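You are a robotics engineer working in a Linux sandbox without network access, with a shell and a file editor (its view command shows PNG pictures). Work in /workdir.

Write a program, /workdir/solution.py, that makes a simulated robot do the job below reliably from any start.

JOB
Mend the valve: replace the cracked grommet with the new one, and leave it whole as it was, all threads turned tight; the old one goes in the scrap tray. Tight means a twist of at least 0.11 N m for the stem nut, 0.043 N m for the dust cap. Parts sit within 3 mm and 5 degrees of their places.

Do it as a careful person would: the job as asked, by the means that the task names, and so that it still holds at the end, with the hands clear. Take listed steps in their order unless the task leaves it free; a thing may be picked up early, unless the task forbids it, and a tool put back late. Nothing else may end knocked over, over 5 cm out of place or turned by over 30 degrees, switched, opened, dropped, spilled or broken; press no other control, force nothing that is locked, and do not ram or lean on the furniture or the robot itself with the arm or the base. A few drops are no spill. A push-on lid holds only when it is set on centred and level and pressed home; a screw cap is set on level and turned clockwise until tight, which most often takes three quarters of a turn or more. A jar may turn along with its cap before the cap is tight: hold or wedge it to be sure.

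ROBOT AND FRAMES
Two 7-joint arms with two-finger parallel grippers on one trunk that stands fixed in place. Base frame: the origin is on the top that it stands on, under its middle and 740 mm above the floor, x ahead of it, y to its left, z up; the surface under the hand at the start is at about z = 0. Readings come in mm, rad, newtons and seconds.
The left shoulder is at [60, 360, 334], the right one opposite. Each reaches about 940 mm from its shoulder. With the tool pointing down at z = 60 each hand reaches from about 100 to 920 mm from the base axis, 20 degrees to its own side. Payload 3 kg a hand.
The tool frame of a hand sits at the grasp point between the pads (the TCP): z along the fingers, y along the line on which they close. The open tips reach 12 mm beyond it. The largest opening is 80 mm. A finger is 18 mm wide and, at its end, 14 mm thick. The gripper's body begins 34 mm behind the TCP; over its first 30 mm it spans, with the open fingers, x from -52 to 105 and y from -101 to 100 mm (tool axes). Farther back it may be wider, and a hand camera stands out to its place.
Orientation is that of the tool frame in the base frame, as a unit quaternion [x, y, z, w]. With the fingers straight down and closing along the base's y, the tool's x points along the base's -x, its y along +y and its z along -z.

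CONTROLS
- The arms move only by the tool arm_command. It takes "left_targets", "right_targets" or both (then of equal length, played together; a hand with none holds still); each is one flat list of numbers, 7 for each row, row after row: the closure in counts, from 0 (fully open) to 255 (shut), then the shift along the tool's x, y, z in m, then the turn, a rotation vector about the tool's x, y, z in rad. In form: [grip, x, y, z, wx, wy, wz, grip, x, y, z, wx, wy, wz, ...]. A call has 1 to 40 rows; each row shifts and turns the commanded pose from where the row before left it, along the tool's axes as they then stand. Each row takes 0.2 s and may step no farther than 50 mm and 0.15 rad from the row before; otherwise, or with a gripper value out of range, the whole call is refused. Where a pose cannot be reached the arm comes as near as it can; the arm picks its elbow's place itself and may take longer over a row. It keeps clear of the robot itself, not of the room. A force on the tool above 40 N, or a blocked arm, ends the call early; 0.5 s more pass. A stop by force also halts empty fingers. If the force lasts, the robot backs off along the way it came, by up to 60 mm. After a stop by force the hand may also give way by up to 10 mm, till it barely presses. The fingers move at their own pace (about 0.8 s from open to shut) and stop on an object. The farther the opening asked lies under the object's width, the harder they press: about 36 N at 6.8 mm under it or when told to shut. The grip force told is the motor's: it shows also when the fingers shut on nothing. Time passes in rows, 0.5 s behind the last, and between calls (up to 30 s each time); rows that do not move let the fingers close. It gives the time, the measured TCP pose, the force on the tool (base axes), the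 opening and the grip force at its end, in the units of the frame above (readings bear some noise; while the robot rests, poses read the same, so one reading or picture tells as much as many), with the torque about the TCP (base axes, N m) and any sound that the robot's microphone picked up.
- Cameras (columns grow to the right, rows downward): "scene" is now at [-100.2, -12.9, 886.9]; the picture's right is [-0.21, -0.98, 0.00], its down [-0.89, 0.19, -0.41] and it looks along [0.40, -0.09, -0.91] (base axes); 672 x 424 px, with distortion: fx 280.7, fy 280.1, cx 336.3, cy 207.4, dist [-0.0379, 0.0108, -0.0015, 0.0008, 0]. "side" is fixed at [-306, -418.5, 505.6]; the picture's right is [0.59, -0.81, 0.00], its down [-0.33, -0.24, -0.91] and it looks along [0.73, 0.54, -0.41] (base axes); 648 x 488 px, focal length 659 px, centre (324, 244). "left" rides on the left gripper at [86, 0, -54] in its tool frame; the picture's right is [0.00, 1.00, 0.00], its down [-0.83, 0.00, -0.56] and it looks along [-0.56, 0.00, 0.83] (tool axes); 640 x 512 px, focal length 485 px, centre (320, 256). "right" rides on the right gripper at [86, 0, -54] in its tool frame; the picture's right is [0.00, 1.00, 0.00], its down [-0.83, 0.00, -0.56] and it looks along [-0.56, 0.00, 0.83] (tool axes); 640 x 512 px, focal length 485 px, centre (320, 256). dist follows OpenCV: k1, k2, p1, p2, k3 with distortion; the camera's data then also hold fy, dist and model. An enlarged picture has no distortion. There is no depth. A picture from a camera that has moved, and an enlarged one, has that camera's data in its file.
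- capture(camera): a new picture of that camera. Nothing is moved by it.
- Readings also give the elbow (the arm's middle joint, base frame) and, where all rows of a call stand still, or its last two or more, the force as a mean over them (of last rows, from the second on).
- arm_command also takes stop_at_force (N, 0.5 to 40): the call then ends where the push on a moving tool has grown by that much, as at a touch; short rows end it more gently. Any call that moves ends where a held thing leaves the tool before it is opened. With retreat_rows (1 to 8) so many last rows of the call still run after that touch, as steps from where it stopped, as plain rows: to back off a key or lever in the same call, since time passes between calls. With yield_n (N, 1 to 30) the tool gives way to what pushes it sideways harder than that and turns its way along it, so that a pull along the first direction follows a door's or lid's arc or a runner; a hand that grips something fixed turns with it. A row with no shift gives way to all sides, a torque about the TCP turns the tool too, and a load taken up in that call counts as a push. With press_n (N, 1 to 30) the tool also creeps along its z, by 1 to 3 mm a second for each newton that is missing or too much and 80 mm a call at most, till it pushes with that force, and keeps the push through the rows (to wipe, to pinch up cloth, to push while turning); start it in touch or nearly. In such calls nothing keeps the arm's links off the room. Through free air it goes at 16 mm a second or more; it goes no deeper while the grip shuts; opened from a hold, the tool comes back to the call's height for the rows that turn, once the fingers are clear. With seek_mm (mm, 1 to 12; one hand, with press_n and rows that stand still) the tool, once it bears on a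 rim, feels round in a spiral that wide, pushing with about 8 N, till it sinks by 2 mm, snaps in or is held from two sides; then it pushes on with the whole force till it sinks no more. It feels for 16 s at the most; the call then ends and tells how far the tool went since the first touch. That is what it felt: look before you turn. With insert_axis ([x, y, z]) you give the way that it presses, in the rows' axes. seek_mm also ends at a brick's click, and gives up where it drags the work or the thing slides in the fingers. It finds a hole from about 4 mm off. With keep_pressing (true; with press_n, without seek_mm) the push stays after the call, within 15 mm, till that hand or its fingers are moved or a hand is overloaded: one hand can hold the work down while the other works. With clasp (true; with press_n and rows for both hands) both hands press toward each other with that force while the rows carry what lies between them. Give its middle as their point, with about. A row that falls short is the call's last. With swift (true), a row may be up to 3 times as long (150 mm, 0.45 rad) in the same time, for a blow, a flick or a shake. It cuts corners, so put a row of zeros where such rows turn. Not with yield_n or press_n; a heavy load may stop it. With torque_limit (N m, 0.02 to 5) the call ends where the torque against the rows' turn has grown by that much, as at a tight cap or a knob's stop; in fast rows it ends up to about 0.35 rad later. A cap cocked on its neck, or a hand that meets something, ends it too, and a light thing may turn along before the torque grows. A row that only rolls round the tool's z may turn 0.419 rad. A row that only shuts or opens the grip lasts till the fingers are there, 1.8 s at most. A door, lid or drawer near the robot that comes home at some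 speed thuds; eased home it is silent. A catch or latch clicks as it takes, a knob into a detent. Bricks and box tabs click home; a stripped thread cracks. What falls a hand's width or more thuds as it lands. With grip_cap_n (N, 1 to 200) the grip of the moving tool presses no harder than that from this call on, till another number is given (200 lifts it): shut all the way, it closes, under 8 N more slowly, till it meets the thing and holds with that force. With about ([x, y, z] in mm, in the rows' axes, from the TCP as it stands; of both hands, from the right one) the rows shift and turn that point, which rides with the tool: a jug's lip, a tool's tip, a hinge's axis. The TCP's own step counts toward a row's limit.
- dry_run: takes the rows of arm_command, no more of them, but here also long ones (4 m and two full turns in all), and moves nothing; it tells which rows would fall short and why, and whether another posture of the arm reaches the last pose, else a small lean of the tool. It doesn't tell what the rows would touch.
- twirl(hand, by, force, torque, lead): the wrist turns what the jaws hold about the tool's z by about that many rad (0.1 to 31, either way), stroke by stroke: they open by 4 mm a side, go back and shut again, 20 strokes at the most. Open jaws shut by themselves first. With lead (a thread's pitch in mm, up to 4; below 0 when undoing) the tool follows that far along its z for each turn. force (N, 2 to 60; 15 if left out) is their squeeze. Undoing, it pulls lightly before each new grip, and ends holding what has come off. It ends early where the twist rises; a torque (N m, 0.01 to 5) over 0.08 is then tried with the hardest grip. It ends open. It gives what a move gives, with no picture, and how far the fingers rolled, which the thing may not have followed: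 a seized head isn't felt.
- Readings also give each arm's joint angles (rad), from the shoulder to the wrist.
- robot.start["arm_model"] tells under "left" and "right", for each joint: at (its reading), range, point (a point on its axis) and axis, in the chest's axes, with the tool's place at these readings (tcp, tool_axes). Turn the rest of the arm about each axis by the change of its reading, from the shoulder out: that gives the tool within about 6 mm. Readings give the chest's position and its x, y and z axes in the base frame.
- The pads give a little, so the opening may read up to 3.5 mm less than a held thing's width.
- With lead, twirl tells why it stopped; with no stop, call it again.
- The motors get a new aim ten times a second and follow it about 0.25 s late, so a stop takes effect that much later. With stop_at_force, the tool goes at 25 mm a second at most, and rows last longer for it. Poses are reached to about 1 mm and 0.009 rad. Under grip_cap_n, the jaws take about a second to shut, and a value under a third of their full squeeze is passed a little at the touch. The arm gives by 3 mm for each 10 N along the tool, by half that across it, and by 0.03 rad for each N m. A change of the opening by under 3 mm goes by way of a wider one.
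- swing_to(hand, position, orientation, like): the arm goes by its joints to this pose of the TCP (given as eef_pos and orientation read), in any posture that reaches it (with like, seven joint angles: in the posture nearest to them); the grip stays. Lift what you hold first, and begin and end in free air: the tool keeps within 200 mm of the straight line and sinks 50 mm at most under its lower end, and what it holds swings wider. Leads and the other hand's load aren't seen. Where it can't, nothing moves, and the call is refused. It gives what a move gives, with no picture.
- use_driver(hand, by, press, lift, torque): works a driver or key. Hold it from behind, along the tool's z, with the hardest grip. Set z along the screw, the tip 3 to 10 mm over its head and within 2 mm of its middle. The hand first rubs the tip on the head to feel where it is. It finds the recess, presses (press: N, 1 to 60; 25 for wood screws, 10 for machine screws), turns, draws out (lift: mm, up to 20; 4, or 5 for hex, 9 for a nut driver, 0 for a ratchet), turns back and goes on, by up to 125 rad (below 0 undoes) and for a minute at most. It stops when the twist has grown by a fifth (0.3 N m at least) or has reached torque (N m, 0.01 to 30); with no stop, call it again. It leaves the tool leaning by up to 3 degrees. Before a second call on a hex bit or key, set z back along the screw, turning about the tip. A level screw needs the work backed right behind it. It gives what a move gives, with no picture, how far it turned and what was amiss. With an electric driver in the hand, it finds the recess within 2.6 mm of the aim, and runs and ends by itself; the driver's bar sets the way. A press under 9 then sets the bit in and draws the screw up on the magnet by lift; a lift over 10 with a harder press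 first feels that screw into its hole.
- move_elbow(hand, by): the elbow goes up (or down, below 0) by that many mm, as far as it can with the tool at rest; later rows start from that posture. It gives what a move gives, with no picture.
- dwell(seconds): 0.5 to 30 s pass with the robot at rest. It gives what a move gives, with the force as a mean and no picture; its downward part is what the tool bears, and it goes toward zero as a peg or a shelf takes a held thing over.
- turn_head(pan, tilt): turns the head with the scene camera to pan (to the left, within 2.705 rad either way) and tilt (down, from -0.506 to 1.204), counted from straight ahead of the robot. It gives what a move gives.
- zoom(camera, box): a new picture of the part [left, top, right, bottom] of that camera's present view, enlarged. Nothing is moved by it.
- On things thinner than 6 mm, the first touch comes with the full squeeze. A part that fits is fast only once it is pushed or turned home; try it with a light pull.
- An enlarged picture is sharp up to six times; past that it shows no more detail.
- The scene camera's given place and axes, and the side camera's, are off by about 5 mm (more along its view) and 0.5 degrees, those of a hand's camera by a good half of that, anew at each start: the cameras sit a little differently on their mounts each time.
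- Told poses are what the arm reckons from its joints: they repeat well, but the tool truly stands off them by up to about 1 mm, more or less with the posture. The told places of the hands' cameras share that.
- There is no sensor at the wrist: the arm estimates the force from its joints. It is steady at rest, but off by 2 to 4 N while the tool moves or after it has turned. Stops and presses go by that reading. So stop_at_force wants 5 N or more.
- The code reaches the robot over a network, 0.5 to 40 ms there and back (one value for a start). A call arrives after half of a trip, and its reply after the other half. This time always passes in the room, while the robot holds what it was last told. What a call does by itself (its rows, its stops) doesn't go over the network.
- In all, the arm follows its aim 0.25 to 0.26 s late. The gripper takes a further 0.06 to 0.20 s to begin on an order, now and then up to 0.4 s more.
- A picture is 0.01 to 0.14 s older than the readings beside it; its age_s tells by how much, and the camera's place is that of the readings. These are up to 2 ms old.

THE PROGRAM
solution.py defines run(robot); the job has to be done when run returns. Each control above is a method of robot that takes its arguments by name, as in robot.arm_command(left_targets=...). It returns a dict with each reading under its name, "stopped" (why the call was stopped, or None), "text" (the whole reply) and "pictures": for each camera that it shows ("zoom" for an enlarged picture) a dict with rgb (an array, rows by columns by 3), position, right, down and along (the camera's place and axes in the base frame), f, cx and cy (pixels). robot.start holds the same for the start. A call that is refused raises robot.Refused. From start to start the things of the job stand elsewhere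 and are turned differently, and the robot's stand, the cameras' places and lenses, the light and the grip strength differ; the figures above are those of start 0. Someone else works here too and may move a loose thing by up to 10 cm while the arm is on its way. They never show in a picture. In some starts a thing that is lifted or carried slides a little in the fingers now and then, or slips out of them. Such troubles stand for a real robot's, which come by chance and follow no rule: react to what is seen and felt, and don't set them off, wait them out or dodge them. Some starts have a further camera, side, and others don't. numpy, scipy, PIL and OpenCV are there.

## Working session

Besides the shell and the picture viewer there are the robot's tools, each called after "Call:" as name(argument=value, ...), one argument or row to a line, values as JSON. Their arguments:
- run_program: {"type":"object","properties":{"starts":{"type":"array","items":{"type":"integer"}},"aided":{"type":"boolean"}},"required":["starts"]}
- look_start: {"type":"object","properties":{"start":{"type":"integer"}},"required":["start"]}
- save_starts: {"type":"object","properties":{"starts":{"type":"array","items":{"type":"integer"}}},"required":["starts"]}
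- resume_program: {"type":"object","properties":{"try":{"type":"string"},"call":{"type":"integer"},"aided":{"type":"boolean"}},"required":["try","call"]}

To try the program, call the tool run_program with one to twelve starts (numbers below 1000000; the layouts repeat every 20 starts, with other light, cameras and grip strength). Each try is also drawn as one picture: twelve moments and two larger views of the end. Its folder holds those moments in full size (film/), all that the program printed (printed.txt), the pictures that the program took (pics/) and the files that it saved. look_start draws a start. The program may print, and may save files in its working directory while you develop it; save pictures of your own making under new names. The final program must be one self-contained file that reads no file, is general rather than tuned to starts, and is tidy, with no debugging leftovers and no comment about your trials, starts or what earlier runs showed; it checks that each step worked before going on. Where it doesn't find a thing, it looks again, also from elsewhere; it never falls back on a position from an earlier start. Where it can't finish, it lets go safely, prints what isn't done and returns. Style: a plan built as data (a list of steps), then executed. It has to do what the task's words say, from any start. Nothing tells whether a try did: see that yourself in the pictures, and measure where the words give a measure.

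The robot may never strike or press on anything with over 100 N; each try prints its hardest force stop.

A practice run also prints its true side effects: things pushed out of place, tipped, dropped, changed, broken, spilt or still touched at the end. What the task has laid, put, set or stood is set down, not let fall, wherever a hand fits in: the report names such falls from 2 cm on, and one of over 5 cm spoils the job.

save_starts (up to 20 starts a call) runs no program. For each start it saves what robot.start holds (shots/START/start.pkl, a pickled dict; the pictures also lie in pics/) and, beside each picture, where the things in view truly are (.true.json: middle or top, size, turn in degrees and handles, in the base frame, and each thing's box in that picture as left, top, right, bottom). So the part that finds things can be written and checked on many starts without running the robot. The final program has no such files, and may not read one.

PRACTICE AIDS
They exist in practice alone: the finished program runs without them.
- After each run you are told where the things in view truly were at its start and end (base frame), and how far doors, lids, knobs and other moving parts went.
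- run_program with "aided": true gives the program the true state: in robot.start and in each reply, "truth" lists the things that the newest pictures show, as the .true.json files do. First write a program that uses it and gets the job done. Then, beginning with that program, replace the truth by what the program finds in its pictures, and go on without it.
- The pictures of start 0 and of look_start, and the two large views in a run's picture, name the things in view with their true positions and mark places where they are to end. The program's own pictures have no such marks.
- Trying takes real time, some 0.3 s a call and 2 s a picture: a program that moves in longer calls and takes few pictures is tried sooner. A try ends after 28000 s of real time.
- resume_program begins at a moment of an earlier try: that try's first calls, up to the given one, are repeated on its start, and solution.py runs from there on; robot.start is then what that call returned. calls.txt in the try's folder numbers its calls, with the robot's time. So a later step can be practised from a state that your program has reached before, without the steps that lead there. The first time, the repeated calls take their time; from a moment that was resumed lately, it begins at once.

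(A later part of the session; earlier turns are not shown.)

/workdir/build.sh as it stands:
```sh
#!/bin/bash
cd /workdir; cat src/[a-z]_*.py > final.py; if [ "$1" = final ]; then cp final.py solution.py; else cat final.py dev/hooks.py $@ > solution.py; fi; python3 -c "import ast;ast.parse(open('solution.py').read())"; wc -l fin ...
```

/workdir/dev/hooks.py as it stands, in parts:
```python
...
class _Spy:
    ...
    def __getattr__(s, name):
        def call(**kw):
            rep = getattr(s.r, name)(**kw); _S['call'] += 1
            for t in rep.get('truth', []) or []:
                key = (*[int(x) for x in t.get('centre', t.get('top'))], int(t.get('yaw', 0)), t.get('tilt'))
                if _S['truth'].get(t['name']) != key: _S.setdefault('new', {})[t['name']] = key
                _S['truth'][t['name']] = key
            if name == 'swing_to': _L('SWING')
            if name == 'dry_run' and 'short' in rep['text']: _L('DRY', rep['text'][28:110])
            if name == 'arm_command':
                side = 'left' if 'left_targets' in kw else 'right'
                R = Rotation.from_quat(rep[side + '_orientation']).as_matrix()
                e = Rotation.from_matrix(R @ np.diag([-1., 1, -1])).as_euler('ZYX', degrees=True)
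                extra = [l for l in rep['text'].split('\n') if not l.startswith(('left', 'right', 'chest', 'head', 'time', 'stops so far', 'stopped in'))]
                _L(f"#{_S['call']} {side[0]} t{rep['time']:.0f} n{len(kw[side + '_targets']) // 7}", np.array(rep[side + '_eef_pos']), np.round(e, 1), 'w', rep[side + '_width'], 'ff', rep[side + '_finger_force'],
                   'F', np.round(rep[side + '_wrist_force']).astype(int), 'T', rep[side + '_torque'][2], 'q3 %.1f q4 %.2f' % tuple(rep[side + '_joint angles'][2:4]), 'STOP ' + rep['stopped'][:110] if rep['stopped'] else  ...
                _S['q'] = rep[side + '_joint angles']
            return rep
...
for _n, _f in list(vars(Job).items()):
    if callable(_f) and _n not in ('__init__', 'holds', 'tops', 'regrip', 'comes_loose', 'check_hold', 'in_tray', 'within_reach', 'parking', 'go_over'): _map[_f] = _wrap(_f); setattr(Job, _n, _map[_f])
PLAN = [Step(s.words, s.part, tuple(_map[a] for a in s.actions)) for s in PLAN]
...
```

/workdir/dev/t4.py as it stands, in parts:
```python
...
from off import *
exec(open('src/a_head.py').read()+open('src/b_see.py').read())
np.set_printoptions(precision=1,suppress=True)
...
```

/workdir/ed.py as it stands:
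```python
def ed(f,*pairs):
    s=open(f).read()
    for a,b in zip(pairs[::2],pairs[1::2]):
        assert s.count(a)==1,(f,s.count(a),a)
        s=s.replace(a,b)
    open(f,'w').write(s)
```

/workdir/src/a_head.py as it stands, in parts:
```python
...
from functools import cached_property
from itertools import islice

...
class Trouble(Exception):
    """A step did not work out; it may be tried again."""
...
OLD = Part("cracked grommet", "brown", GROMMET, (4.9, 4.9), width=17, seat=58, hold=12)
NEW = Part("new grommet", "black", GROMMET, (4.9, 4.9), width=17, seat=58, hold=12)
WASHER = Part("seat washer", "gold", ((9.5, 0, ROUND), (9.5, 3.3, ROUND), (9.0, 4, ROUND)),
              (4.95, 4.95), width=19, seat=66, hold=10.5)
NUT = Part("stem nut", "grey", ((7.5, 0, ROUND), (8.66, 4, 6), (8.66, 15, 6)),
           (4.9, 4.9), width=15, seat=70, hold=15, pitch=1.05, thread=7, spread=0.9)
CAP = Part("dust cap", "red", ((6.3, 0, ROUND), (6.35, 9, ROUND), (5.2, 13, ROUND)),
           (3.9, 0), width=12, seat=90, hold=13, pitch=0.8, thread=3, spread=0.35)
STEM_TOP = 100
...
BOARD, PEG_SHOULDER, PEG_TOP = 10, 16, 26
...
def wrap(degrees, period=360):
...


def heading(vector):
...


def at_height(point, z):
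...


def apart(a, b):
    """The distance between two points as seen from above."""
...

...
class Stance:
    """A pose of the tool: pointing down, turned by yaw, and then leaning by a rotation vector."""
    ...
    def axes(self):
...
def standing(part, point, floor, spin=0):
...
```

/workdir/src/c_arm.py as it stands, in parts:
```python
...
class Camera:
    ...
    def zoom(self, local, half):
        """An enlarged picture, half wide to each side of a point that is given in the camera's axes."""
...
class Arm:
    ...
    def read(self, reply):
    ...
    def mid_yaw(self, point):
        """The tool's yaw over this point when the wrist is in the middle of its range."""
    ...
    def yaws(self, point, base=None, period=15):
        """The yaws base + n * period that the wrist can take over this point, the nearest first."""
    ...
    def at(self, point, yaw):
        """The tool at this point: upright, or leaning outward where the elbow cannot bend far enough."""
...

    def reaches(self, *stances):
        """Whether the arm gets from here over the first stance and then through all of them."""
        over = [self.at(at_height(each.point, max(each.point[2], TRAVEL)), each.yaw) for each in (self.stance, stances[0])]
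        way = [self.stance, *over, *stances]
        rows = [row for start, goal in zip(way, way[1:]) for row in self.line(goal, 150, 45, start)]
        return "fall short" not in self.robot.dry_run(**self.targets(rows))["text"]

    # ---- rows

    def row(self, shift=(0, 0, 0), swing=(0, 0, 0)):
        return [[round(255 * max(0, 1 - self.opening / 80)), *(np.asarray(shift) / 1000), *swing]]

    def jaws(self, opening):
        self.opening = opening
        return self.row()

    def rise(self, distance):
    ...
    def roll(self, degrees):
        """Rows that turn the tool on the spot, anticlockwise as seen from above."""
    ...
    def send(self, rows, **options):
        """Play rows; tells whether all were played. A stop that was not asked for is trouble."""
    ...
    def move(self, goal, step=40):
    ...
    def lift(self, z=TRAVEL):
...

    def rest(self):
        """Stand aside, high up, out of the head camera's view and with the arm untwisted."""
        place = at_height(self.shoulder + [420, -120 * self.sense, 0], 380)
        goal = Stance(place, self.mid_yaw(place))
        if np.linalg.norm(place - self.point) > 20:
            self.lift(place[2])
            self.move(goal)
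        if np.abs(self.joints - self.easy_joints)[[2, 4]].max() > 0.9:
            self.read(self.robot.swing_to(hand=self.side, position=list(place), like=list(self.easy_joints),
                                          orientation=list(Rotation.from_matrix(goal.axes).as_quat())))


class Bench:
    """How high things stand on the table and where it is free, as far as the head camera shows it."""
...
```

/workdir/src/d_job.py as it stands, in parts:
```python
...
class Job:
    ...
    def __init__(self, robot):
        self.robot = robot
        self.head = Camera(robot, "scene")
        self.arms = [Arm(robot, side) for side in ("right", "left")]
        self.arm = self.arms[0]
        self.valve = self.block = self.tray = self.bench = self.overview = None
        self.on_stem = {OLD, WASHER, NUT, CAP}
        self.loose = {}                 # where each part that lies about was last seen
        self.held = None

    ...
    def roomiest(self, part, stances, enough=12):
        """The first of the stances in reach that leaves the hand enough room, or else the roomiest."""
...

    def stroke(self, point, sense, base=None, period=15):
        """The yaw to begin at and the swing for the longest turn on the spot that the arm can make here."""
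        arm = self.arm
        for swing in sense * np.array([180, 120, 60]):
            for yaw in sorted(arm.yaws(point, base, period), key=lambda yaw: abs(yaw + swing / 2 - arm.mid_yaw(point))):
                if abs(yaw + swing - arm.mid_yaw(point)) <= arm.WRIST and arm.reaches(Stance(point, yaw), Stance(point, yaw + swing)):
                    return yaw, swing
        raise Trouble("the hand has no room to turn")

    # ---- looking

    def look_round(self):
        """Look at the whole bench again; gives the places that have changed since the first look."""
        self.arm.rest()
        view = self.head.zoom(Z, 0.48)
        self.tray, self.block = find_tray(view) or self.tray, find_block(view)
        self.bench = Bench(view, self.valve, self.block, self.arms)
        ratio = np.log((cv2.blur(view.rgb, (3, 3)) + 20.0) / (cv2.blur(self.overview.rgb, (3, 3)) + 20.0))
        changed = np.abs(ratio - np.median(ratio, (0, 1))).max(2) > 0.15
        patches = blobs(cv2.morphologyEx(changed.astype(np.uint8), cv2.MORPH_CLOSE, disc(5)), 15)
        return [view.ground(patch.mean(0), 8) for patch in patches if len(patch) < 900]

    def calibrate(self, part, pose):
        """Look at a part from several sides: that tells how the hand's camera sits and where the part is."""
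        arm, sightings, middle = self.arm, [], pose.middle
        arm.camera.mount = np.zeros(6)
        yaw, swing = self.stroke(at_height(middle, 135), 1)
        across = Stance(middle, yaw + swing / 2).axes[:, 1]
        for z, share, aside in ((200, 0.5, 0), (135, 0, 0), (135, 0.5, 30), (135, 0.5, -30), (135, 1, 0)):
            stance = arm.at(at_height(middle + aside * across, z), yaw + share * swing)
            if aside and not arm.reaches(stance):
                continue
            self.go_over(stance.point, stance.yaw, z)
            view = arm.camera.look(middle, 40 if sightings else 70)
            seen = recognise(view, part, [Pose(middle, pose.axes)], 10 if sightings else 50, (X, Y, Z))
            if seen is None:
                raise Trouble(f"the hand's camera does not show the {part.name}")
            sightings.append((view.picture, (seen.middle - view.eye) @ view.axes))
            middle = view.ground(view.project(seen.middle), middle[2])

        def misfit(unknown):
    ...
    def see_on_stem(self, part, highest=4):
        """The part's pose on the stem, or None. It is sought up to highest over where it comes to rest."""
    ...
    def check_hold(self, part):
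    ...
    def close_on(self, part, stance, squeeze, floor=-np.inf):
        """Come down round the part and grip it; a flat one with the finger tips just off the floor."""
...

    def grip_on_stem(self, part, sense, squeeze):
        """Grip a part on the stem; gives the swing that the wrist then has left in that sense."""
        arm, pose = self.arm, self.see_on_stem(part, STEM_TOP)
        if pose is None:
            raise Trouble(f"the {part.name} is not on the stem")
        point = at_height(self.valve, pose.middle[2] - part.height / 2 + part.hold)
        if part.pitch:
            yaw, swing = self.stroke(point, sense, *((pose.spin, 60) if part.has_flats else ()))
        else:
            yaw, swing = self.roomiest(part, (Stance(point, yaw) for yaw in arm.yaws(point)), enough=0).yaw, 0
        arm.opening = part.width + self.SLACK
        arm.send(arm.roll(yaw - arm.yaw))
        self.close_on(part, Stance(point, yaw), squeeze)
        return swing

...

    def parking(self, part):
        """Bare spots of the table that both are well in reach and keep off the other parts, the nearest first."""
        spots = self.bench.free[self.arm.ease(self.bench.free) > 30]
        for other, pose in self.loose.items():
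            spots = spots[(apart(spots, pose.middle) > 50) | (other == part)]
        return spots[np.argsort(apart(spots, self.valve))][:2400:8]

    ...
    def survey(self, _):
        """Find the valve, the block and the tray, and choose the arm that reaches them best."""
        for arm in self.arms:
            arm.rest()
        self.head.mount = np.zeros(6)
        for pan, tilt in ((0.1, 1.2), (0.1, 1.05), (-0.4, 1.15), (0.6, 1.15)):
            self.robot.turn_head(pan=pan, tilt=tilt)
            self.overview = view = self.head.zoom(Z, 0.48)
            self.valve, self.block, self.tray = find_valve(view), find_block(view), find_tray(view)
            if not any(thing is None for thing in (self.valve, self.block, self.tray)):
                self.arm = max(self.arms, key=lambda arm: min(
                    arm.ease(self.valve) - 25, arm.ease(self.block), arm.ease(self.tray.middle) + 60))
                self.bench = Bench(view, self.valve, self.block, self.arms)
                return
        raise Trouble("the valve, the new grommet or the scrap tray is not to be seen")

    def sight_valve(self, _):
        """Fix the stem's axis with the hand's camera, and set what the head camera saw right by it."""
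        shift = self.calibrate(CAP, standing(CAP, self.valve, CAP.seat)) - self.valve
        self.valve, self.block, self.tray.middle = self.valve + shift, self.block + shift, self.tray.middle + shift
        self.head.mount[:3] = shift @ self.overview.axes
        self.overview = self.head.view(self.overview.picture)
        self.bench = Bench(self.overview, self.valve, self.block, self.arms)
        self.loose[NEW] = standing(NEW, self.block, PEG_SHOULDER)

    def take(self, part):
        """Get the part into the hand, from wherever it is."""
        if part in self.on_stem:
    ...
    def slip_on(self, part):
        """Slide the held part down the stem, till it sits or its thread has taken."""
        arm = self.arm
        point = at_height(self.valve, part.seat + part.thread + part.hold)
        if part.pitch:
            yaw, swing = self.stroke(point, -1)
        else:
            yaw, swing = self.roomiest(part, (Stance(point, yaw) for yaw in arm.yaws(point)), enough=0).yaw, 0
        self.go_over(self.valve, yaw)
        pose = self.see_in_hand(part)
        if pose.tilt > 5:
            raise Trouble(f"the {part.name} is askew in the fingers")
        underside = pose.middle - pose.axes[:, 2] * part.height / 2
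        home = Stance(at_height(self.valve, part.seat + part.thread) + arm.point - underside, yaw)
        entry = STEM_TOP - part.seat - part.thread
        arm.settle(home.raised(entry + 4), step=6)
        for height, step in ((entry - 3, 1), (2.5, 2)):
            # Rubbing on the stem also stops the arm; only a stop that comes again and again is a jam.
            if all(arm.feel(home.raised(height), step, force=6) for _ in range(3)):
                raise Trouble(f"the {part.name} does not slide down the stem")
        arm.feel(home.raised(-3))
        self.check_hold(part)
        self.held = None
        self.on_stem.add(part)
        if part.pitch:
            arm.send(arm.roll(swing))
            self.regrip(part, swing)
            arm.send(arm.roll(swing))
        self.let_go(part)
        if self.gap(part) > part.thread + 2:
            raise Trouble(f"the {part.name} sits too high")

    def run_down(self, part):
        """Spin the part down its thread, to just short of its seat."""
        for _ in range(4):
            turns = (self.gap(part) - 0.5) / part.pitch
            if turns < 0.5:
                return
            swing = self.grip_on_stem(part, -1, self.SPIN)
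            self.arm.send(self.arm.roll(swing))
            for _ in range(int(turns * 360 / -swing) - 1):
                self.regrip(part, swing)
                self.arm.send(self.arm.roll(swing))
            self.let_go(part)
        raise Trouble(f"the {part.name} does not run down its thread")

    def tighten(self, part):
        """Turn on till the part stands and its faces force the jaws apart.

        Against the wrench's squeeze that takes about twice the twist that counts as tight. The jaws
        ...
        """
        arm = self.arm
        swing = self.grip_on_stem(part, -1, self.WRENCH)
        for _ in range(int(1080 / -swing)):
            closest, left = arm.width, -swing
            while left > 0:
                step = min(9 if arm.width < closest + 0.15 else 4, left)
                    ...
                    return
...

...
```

View /workdir/pics/a.png

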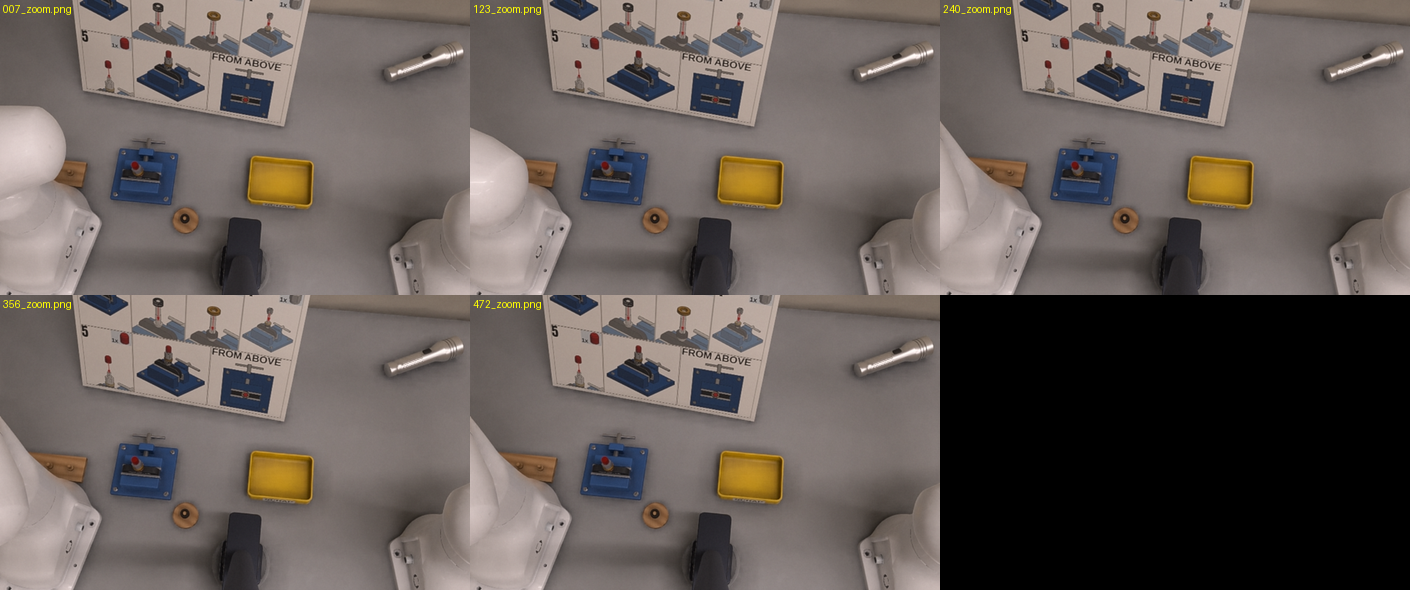

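```bash
cd /workdir && python3 - <<'P'
from ed import ed
ed('src/a_head.py', 'from itertools import islice', 'from itertools import groupby, islice')
ed('src/c_arm.py', '''    # ---- rows
''', '''    def sector(self, *points):
        """The ends of the widest range of yaws through which the tool can turn at all these points."""
        def free(yaw):
            return self.reaches(*(Stance(point, yaw) for point in points))

        runs = [list(yaws) for good, yaws in groupby(sorted(self.yaws(points[0], period=10)), free) if good]
        widest = max(runs, key=len, default=[0])
        if widest[-1] - widest[0] < 70:
            raise Trouble("the hand has no room to turn")
        return np.array([widest[0] + 4, widest[-1] - 4])

    # ---- rows
''', '''    def rest(self):
        """Stand aside, high up, out of the head camera's view and with the arm untwisted."""
        place = at_height(self.shoulder + [420, -120 * self.sense, 0], 380)
        goal = Stance(place, self.mid_yaw(place))
        if np.linalg.norm(place - self.point) > 20:
            self.lift(place[2])
            self.move(goal)
        if np.abs(self.joints - self.easy_joints)[[2, 4]].max() > 0.9:
            self.read(self.robot.swing_to(hand=self.side, position=list(place), like=list(self.easy_joints),
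                                          orientation=list(Rotation.from_matrix(goal.axes).as_quat())))
''', '''    def change_posture(self, joints):
        self.read(self.robot.swing_to(hand=self.side, position=self.point.tolist(), like=joints.tolist(),
                                      orientation=Rotation.from_matrix(self.axes).as_quat().tolist()))

    def rest(self):
        """Stand aside, high up, out of the head camera's view and with the arm untwisted."""
        place = at_height(self.shoulder + [370, -140 * self.sense, 0], 380)
        if np.linalg.norm(place - self.point) > 20:
            self.lift(place[2])
            self.move(Stance(place, self.mid_yaw(place)))
        if np.abs(self.joints - self.easy_joints)[[2, 4]].max() > 0.9:
            self.change_posture(self.easy_joints)

    def make_way(self, point):
        """Turn the shoulder's narrow side to a point close by, where the other hand is to work."""
        if apart(point, self.shoulder) < 300:
            change = -np.radians(heading(point - self.shoulder)) - self.joints[0]
            self.change_posture(self.joints + [change, 0, -change, 0, 0, 0, 0])
''')
s=open('src/d_job.py').read()
a=s.index('    def stroke(self'); b=s.index('    # ---- looking')
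s=s[:a]+s[b:]
a=s.index('    def grip_on_stem'); b=s.index('    def parking')
s=s[:a]+'''    def yaw_on_stem(self, part, point, sense, spin=None):
        """The yaw to hold a part at on the stem; for a threaded one, where a stroke in that sense begins."""
        if not part.pitch:
            return self.roomiest(part, (Stance(point, yaw) for yaw in self.arm.yaws(point)
                                        if self.sector[0] <= yaw <= self.sector[1]), enough=0).yaw
        yaw = self.sector.mean() - sense * self.swing / 2
        if spin is not None and part.has_flats:
            yaw += wrap(spin - yaw, 60)
            yaw += 60 * np.sign(np.clip(yaw, *self.sector) - yaw)
        return yaw

    def grip_on_stem(self, part, sense, squeeze):
        arm, pose = self.arm, self.see_on_stem(part, STEM_TOP)
        if pose is None:
            raise Trouble(f"the {part.name} is not on the stem")
        point = at_height(self.valve, pose.middle[2] - part.height / 2 + part.hold)
        yaw = self.yaw_on_stem(part, point, sense, pose.spin)
        arm.opening = part.width + self.SLACK
        arm.send(arm.roll(yaw - arm.yaw))
        self.close_on(part, Stance(point, yaw), squeeze)

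    def stroke(self, sense):
        """How far the wrist turns in its next stroke; sense 1 undoes."""
        return np.clip(self.arm.yaw + sense * self.swing, *self.sector) - self.arm.yaw

    def regrip(self, part, sense, rise):
        """After a stroke: follow the thread, open, swing back and shut again."""
        arm = self.arm
        arm.send(arm.rise(rise) + arm.jaws(part.width + self.SLACK) + arm.roll(-sense * self.swing) + arm.jaws(0))
        self.check_hold(part)

    def screw(self, part, turns):
        """Turn the gripped part clockwise."""
        left = 360 * turns
        while left > 10:
            stroke = min(-self.stroke(-1), left)
            self.arm.send(self.arm.roll(-stroke))
            left -= stroke
            if left > 10:
                self.regrip(part, -1, -part.pitch * stroke / 360)

    def draw_off(self, part):
        """Take a part off the stem. A threaded one is undone till it follows a light pull."""
        arm = self.arm
        self.grip_on_stem(part, 1, self.WRENCH if part.pitch else self.CARRY)
        if part.pitch:
            for _ in range(int((part.thread / part.pitch + 2) * 360 / self.swing)):
                level, stroke = arm.point[2], self.stroke(1)
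                arm.send(arm.roll(stroke) + arm.rise(3))
                if arm.point[2] > level + 1.7:
                    break
                self.regrip(part, 1, part.pitch * stroke / 360 - 3)
            else:
                raise Trouble(f"the {part.name} does not come undone")
        arm.move(Stance(at_height(self.valve, STEM_TOP + part.hold + 6), arm.yaw), step=5)
        self.check_hold(part)
        self.held = part
        self.on_stem.remove(part)

'''+s[b:]
open('src/d_job.py','w').write(s)
ed('src/d_job.py', '''        self.on_stem = {OLD, WASHER, NUT, CAP}
''','''        self.sector = self.swing = None  # the yaws that the hand can take on the stem, and the length of a stroke
        self.on_stem = {OLD, WASHER, NUT, CAP}
''','''        yaw, swing = self.stroke(at_height(middle, 135), 1)
        across = Stance(middle, yaw + swing / 2).axes[:, 1]
        for z, share, aside in ((200, 0.5, 0), (135, 0, 0), (135, 0.5, 30), (135, 0.5, -30), (135, 1, 0)):
            stance = arm.at(at_height(middle + aside * across, z), yaw + share * swing)
            if aside and not arm.reaches(stance):
                continue
''','''        sector = arm.sector(at_height(middle, 135))
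        across = Stance(middle, sector.mean()).axes[:, 1]
        for z, swing, aside in ((200, 0, 0), (135, -90, 0), (135, 0, 30), (135, 0, -30), (135, 90, 0)):
            stance = arm.at(at_height(middle + aside * across, z), np.clip(sector.mean() + swing, *sector))
            if not arm.reaches(stance):
                continue
''','''                self.bench = Bench(view, self.valve, self.block, self.arms)
''','''                self.arms[self.arm is self.arms[0]].make_way(self.valve)
                self.overview = self.head.zoom(Z, 0.48)
                self.bench = Bench(self.overview, self.valve, self.block, self.arms)
''','''            self.overview = view = self.head.zoom(Z, 0.48)
''','''            view = self.head.zoom(Z, 0.48)
''','''        self.loose[NEW] = standing(NEW, self.block, PEG_SHOULDER)
''','''        self.loose[NEW] = standing(NEW, self.block, PEG_SHOULDER)
        self.sector = self.arm.sector(*(at_height(self.valve, part.seat + part.hold) for part in (CAP, OLD)))
        self.swing = min(180, np.ptp(self.sector) // 60 * 60)
''','''        point = at_height(self.valve, part.seat + part.thread + part.hold)
        if part.pitch:
            yaw, swing = self.stroke(point, -1)
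        else:
            yaw, swing = self.roomiest(part, (Stance(point, yaw) for yaw in arm.yaws(point)), enough=0).yaw, 0
''','''        yaw = self.yaw_on_stem(part, at_height(self.valve, part.seat + part.hold), -1)
''','''            arm.send(arm.roll(swing))
            self.regrip(part, swing)
            arm.send(arm.roll(swing))
        self.let_go''','''            self.screw(part, 1)
        self.let_go''','''            swing = self.grip_on_stem(part, -1, self.SPIN)
            self.arm.send(self.arm.roll(swing))
            for _ in range(int(turns * 360 / -swing) - 1):
                self.regrip(part, swing)
                self.arm.send(self.arm.roll(swing))
''','''            self.grip_on_stem(part, -1, self.SPIN)
            self.screw(part, turns - 0.2)
''','''        swing = self.grip_on_stem(part, -1, self.WRENCH)
        for _ in range(int(1080 / -swing)):
            closest, left = arm.width, -swing
''','''        self.grip_on_stem(part, -1, self.WRENCH)
        for _ in range(int(1080 / self.swing)):
            closest, left = arm.width, -self.stroke(-1)
''','''            self.regrip(part, swing)
        raise''','''            self.regrip(part, -1, -part.pitch * self.swing / 360)
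        raise''')
ed('dev/hooks.py', "'regrip', ", "'regrip', 'stroke', ", "rep['text'][28:110]", "rep['text'].split('(',1)[-1][:70]")
P
./build.sh
```

```text
1189 final.py
```

Call:
run_program(
  starts=[17,14,6,4],
  aided=true,
)

```text
start 17: the program ran to its end; ended at 755 s after 591 calls; force stops 2, the hardest at 40 N; side effects: none; picture: runs/022_start17/film.png
truly, at the start (base frame, mm): new grommet middle [82.0, 110.0, 20.0], turned -115.0 degrees; seat washer middle [150.0, 200.0, 68.0], turned -90.0 degrees; stem nut middle [150.0, 200.0, 78.0], turned -90.0 degrees; dust cap middle [150.0, 200.0, 97.0], turned -90.0 degrees; cracked grommet middle [150.0, 200.0, 62.0], turned -90.0 degrees; scrap top [170.0, -60.0, 4.0], turned -90.0 degrees; leaflet middle [407.0, 139.0, 133.0], turned -95.0 degrees; oil can middle [480.0, 750.0, 93.0], turned -70.0 degrees; peg stand middle [150.0, 400.0, 13.0], turned -90.0 degrees
truly, at the end (base frame, mm): seat washer middle [150.0, 199.0, 68.0], turned -136.0 degrees; stem nut middle [150.0, 200.0, 78.0], turned -91.0 degrees; dust cap middle [150.0, 200.0, 97.0], turned -92.0 degrees; cracked grommet middle [170.0, -62.0, 8.0], turned -143.0 degrees; scrap top [170.0, -60.0, 4.0], turned -90.0 degrees; torch middle [460.0, -340.0, 22.0], turned -65.0 degrees; oil can middle [480.0, 750.0, 93.0], turned -70.0 degrees
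The valve is mended.

start 14: the program ran to its end; ended at 531 s after 464 calls; force stops 0; side effects: none; picture: runs/022_start14/film.png
truly, at the start (base frame, mm): new grommet middle [127.0, 46.0, 20.0], turned -67.0 degrees; seat washer middle [200.0, 200.0, 68.0], turned -90.0 degrees; stem nut middle [200.0, 200.0, 78.0], turned -90.0 degrees; dust cap middle [200.0, 200.0, 97.0], turned -90.0 degrees; cracked grommet middle [200.0, 200.0, 62.0], turned -90.0 degrees; scrap top [220.0, -60.0, 4.0], turned -90.0 degrees; leaflet middle [440.0, 270.0, 133.0], turned -81.0 degrees; peg stand middle [200.0, 400.0, 13.0], turned -90.0 degrees; oil can middle [530.0, 751.0, 93.0], turned -70.0 degrees
truly, at the end (base frame, mm): new grommet middle [200.0, 200.0, 62.0], turned -68.0 degrees; seat washer middle [200.0, 200.0, 68.0], turned -152.0 degrees; stem nut middle [200.0, 200.0, 78.0], turned 38.0 degrees; dust cap middle [200.0, 200.0, 97.0], turned -78.0 degrees; cracked grommet middle [217.0, -60.0, 8.0], turned -90.0 degrees; scrap top [220.0, -60.0, 4.0], turned -90.0 degrees; leaflet middle [440.0, 270.0, 133.0], turned -81.0 degrees; torch middle [510.0, -340.0, 22.0], turned -65.0 degrees; oil can middle [530.0, 751.0, 93.0], turned -70.0 degrees
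The valve is mended.

start 6: the program ran to its end; ended at 370 s after 304 calls; force stops 1, the hardest at 40 N; side effects: none; picture: runs/022_start6/film.png
truly, at the start (base frame, mm): new grommet middle [320.0, -224.0, 20.0], turned -100.0 degrees; seat washer middle [250.0, 0.0, 68.0], turned -90.0 degrees; stem nut middle [250.0, 0.0, 78.0], turned -90.0 degrees; dust cap middle [250.0, 0.0, 97.0], turned -90.0 degrees; cracked grommet middle [250.0, 0.0, 62.0], turned -90.0 degrees; scrap top [195.0, -226.0, 4.0], turned 4.0 degrees; leaflet middle [420.0, 112.0, 133.0], turned -86.0 degrees; round peg block middle [320.0, -224.0, 13.0], turned -100.0 degrees; torch middle [560.0, -540.0, 22.0], turned -65.0 degrees; scrap tray middle [195.0, -226.0, 14.0], turned 4.0 degrees
truly, at the end (base frame, mm): new grommet middle [250.0, 0.0, 62.0], turned -107.0 degrees; seat washer middle [244.0, -98.0, 2.0], turned 154.0 degrees; stem nut middle [140.0, -35.0, 8.0], turned 90.0 degrees; dust cap middle [135.0, 40.0, 7.0], turned -81.0 degrees; cracked grommet middle [197.0, -221.0, 8.0], turned -85.0 degrees; scrap top [195.0, -226.0, 4.0], turned 4.0 degrees; oil can middle [580.0, 550.0, 93.0], turned -70.0 degrees; torch middle [560.0, -540.0, 22.0], turned -65.0 degrees
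fit the seat washer: the seat washer is not where it was
fit the seat washer: there is no room for the hand at the seat washer
fit the seat washer: there is no room for the hand at the seat washer
fit the seat washer: there is no room for the hand at the seat washer
fit the seat washer: there is no room for the hand at the seat washer
Not done: fit the seat washer; screw the stem nut tight; screw the dust cap tight; see that the cracked grommet is in the tray

start 4: the program ran to its end; ended at 560 s after 450 calls; force stops 0; side effects: none; picture: runs/022_start4/film.png
truly, at the start (base frame, mm): new grommet middle [252.0, -69.0, 20.0], turned -100.0 degrees; seat washer middle [300.0, 100.0, 68.0], turned -90.0 degrees; stem nut middle [300.0, 100.0, 78.0], turned -90.0 degrees; dust cap middle [300.0, 100.0, 97.0], turned -90.0 degrees; cracked grommet middle [300.0, 100.0, 62.0], turned -90.0 degrees; scrap top [356.0, -48.0, 4.0], turned 83.0 degrees; leaflet middle [569.0, 52.0, 133.0], turned -86.0 degrees; oil can middle [630.0, 650.0, 93.0], turned -70.0 degrees
truly, at the end (base frame, mm): new grommet middle [299.0, 100.0, 62.0], turned -102.0 degrees; seat washer middle [300.0, 100.0, 68.0], turned -68.0 degrees; stem nut middle [300.0, 100.0, 78.0], turned 77.0 degrees; dust cap middle [300.0, 100.0, 97.0], turned 80.0 degrees; cracked grommet middle [354.0, -48.0, 8.0], turned -94.0 degrees; scrap top [356.0, -48.0, 4.0], turned 83.0 degrees; torch middle [610.0, -440.0, 22.0], turned -65.0 degrees; oil can middle [630.0, 650.0, 93.0], turned -70.0 degrees; peg stand middle [300.0, 300.0, 13.0], turned -90.0 degrees
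The valve is mended.
```

```bash
cd /workdir; grep -n "STOP" runs/022_start17/log.txt | cut -c1-260 | head -30; echo; grep -n "STOP\|!!\|PRINT" runs/022_start6/log.txt | cut -c1-260 | head -30
```

```text
104:      #131 r t116 n17 [145.4  75.5  12.3] [89.8 -0.  -0.2] w 11.7 ff 28.5 F [0 0 0] T -0.07 q3 0.1 q4 2.52 STOP stopped in row 13 (right hand): the force on the tool changed by as much as was asked; the commanded pose now   {'dust cap': (146, 76, 7, -145, 
218:      #227 r t282 n18 [194.8  54.6  15.8] [130.3   0.    0.1] w 14.5 ff 29.2 F [ 1  0 -1] T -0.16 q3 0.2 q4 2.54 STOP stopped in row 15 (right hand): the force on the tool changed by as much as was asked; the commanded pose now   {'stem nut': (195, 54, 8, 
261:      #251 r t305 n16 [ 290.1 -124.9   12. ] [70.2 -0.2  0. ] w 18.2 ff 13.3 F [ 0  0 -1] T -0.2 q3 -0.1 q4 2.86 STOP stopped in row 11 (right hand): the force on the tool passed its limit at 40 N (the readings are from after th  {'seat washer': (290, -125
308:      #277 r t332 n17 [169.3 -61.7  16.2] [29.9 -0.1  0.1] w 16.3 ff 13.9 F [0 0 1] T 0.02 q3 0.3 q4 2.77 STOP stopped in row 10 (right hand): the force on the tool changed by as much as was asked; the commanded pose now   {'cracked grommet': (170, -61, 8,
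352:  #302 r t361 n11 [149.9 199.7  68.2] [90.   0.   0.3] w 16.1 ff 13.8 F [0 0 0] T 0.0 q3 0.7 q4 2.10 STOP stopped in row 8 (right hand): the force on the tool changed by as much as was asked; the commanded pose now l  {'new grommet': (150, 200, 62, -55, 0)
381:      #317 r t374 n14 [ 289.8 -123.2   12.6] [75.   0.   0.3] w 29.2 ff 0.0 F [0 1 0] T 0.13 q3 0.1 q4 2.77 STOP stopped in row 8 (right hand): the force on the tool changed by as much as was asked; the commanded pose now l  
402:  #331 r t392 n12 [149.7 201.   79.4] [89.7 -0.  -0.3] w 18.2 ff 13.8 F [0 0 0] T 0.0 q3 2.4 q4 2.10 STOP stopped in row 7 (right hand): the force on the tool changed by as much as was asked; the commanded pose now l  {'seat washer': (150, 200, 68, -135, 0
444:  #353 r t415 n10 [149.8 200.1  92.5] [149.5  -0.2  -0.2] w 14.7 ff 13.3 F [0 0 0] T -0.21 q3 2.4 q4 2.12 STOP stopped in row 6 (right hand): the force on the tool changed by as much as was asked; the commanded pose now l  {'stem nut': (150, 200, 84, -60, 
644:  #491 r t627 n12 [149.8 200.  106.7] [149.7  -0.3  -0.2] w 11.5 ff 13.4 F [-1  0  0] T 0.18 q3 2.5 q4 2.13 STOP stopped in row 5 (right hand): the force on the tool changed by as much as was asked; the commanded pose now l  {'dust cap': (150, 200, 99, -97

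65:      #108 l t78 n17 [135.3  40.5  13.6] [-13.8   0.1   0.1] w 11.2 ff 27.2 F [-2  0 -2] T -0.09 q3 -0.0 q4 2.87 STOP stopped in row 11 (left hand): the force on the tool changed by as much as was asked; the commanded pose now l  {'dust cap': (136, 40, 7, -
134:      #158 l t185 n17 [140.2 -35.   22. ] [-0.5  0.2  0.1] w 14.3 ff 24.1 F [ 1 -1  0] T -0.08 q3 -0.0 q4 2.66 STOP stopped in row 3 (left hand): the force on the tool changed by as much as was asked; the commanded pose now li  
177:      #182 l t210 n17 [ 145.3 -105.1   12.5] [-90.3  -0.1   0.1] w 18.5 ff 12.4 F [ 0  0 -1] T 0.07 q3 -0.0 q4 2.44 STOP stopped in row 13 (left hand): the force on the tool changed by as much as was asked; the commanded pose now l  {'seat washer': (145, -
222:      #206 l t233 n18 [ 196.8 -221.4   16.2] [-85.6  -0.1  -0.1] w 16.5 ff 13.2 F [0 0 1] T -0.2 q3 -0.0 q4 2.00 STOP stopped in row 13 (left hand): the force on the tool changed by as much as was asked; the commanded pose now l  {'cracked grommet': (196, 
265:  #230 l t260 n11 [250.4   0.7  70.5] [-85.5   0.   -0.2] w 15.5 ff 12.1 F [-2  1  0] T -0.2 q3 -0.1 q4 2.69 STOP stopped in row 7 (left hand): the force on the tool passed its limit at 40 N (the readings are from after the   {'new grommet': (250, 0, 62, -
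288:      !! the seat washer is not where it was
289:    !! the seat washer is not where it was
290:  !! the seat washer is not where it was
291:PRINT fit the seat washer: the seat washer is not where it was
321:      !! there is no room for the hand at the seat washer
322:    !! there is no room for the hand at the seat washer
323:  !! there is no room for the hand at the seat washer
324:PRINT fit the seat washer: there is no room for the hand at the seat washer
353:      !! there is no room for the hand at the seat washer
354:    !! there is no room for the hand at the seat washer
355:  !! there is no room for the hand at the seat washer
356:PRINT fit the seat washer: there is no room for the hand at the seat washer
385:      !! there is no room for the hand at the seat washer
386:    !! there is no room for the hand at the seat washer
387:  !! there is no room for the hand at the seat washer
388:PRINT fit the seat washer: there is no room for the hand at the seat washer
416:      !! there is no room for the hand at the seat washer
417:    !! there is no room for the hand at the seat washer
418:  !! there is no room for the hand at the seat washer
419:PRINT fit the seat washer: there is no room for the hand at the seat washer
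427:PRINT Not done: fit the seat washer; screw the stem nut tight; screw the dust cap tight; see that the cracked grommet is in the tray
```

```bash
cd /workdir && ls runs/022_start6 | grep -v fit_; grep -n "washer" runs/022_start6/log.txt | cut -c1-250 | head -70
```

```text
calls.txt
film
film.png
log.txt
pics
printed.txt
solution.py
2:  #1 r t1 n4 [ 421.9 -375.9  380.2] [ 0.   0.  -0.1] w 79.9 ff 0.0 F [ 0 -1  1] T -0.15 q3 0.0 q4 2.53   {'new grommet': (320, -224, 20, -100, 0), 'seat washer': (250, 0, 68, -90, 0), 'stem nut': (250, 0, 78, -90, 0), 'dust cap': (250, 0, 97, -90, 
142:> take seat washer
143:  > draw_off seat washer
144:    > grip_on_stem seat washer 1 15
145:      > see_on_stem seat washer 100
150:        REC 166 seat washer <[249.68  -0.15  69.15] tilt 0.0 spin 0 s 0.33> true (250, 0, 68, -90, 0)
152:      > yaw_on_stem seat washer [250.16   0.01  77.  ] 1 0.00
153:        > roomiest seat washer generator
156:      > close_on seat washer [[250.16   0.01  77.  ] yaw -0 lean [0. 0. 0.]] 15
161:        #172 l t197 n1 [249.4  -0.2  76.8] [-0.5 -0.2  0. ] w 18.5 ff 12.4 F [ 1 -1  0] T 0.21 q3 -0.2 q4 2.69   {'seat washer': (250, 0, 69, -90, 1)}
162:    #173 l t199 n8 [250.4   0.1 116.1] [-0.3  0.3 -0.1] w 18.5 ff 12.6 F [ 0 -1 -1] T -0.18 q3 -0.2 q4 2.71   {'seat washer': (251, 0, 108, -90, 1)}
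163:> park seat washer
164:  > roomiest seat washer generator
166:  #175 l t200 n1 [251.    0.9 128.2] [-0.5 -0.2  0. ] w 18.5 ff 13.2 F [ 0 -1  0] T -0.2 q3 -0.2 q4 2.71   {'seat washer': (251, 1, 120, -90, 1)}
167:  #176 l t203 n12 [ 144.6 -105.5  127.9] [-90.2   0.2  -0. ] w 18.5 ff 13.0 F [-1 -2  3] T -0.33 q3 -0.1 q4 2.49   {'seat washer': (144, -106, 120, -180, 1)}
168:  > set_down seat washer [[ 145. -105.   12.] yaw -90 lean [0. 0. 0.]] 0
170:    #179 l t205 n4 [ 144.9 -105.3   37.1] [-90.3  -0.1   0.1] w 18.5 ff 12.4 F [ 0 -3  0] T -0.24 q3 -0.0 q4 2.46   {'seat washer': (145, -106, 29, -180, 0)}
171:    > see_in_hand seat washer
172:      REC 180 seat washer <[ 144.89 -106.23   28.64] tilt 0.3 spin -90 s 0.52> true (145, -106, 29, -180, 0)
174:    INHAND seat washer [-0.37 -0.02 -0.44] tilt 0.3 s 0.52 true (array([-0.69,  0.09, -0.4 ]), 0)
175:    > lower seat washer [[ 145. -105.   12.] yaw -90 lean [0. 0. 0.]]
176:      #181 l t207 n4 [ 145.3 -105.    16.4] [-90.3  -0.1   0.1] w 18.5 ff 13.2 F [ 0 -1  1] T -0.32 q3 -0.0 q4 2.44   {'seat washer': (145, -106, 8, -180, 0)}
177:      #182 l t210 n17 [ 145.3 -105.1   12.5] [-90.3  -0.1   0.1] w 18.5 ff 12.4 F [ 0  0 -1] T 0.07 q3 -0.0 q4 2.44 STOP stopped in row 13 (left hand): the force on the tool changed by as much as was asked; the commanded pose now l  {'seat washer
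178:      #183 l t210 n1 [ 145.4 -105.2   13.4] [-90.3  -0.1   0.1] w 18.5 ff 12.9 F [ 0 -1 -1] T 0.03 q3 -0.0 q4 2.44   {'seat washer': (145, -106, 5, -180, 0)}
179:      > let_go seat washer
180:        #184 l t211 n1 [ 145.4 -105.1   13.3] [-90.3  -0.1   0.1] w 28.6 ff 0.0 F [ 1 -1 -1] T 0.03 q3 -0.0 q4 2.44   {'seat washer': (145, -106, 2, -180, 0)}
182:    > see_loose seat washer 8
183:      REC 186 seat washer <[ 145.3  -106.04    2.  ] tilt 0.0 spin 0 s 0.56> true (145, -106, 2, -180, 0)
275:> take seat washer
276:  > pick_up seat washer
277:    > roomiest seat washer generator
280:    > see_loose seat washer 30
281:      REC 237 seat washer <[ 145.86 -105.85    2.  ] tilt 0.0 spin 0 s 0.62> true (145, -106, 2, -180, 0)
283:    > roomiest seat washer generator
285:    #239 l t268 n3 [ 145.6 -106.3   36.3] [4.6 0.3 0.1] w 28.6 ff 0.0 F [ 1  1 -1] T 0.26 q3 -0.0 q4 2.45   {'seat washer': (183, -103, 3, -180, 1)}
286:    > see_loose seat washer 6
287:      REC 240 seat washer None true (192, -102, 2, 179, 1)
288:      !! the seat washer is not where it was
289:    !! the seat washer is not where it was
290:  !! the seat washer is not where it was
291:PRINT fit the seat washer: the seat washer is not where it was
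292:> regroup seat washer
294:    #241 l t269 n1 [ 145.6 -106.    36.3] [4.6 0.3 0.1] w 38.5 ff 0.0 F [ 1  1 -2] T 0.27 q3 -0.0 q4 2.45   {'seat washer': (244, -98, 2, 154, 0)}
296:  > search seat washer
297:    > see_on_stem seat washer 100
301:      REC 245 seat washer None true (244, -98, 2, 154, 0)
307:    > identify seat washer [240.63 -95.41   8.  ]
312:      REC 253 seat washer <[243.97 -97.61   2.37] tilt 0.0 spin 0 s 0.62> true (244, -98, 2, 154, 0)
313:      > roomiest seat washer generator
316:      REC 256 seat washer <[244.28 -98.05   2.29] tilt 0.0 spin 0 s 0.58> true (244, -98, 2, 154, 0)
318:> take seat washer
319:  > pick_up seat washer
320:    > roomiest seat washer generator
321:      !! there is no room for the hand at the seat washer
322:    !! there is no room for the hand at the seat washer
323:  !! there is no room for the hand at the seat washer
324:PRINT fit the seat washer: there is no room for the hand at the seat washer
325:> regroup seat washer
328:  > search seat washer
329:    > see_on_stem seat washer 100
333:      REC 260 seat washer None true (244, -98, 2, 154, 0)
338:    > identify seat washer [240.59 -95.55   8.  ]
344:      REC 268 seat washer <[243.82 -97.42   2.95] tilt 0.0 spin 0 s 0.62> true (244, -98, 2, 154, 0)
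345:      > roomiest seat washer generator
348:      REC 271 seat washer <[243.87 -98.1    2.  ] tilt 0.0 spin 0 s 0.58> true (244, -98, 2, 154, 0)
350:> take seat washer
351:  > pick_up seat washer
352:    > roomiest seat washer generator
353:      !! there is no room for the hand at the seat washer
354:    !! there is no room for the hand at the seat washer
```

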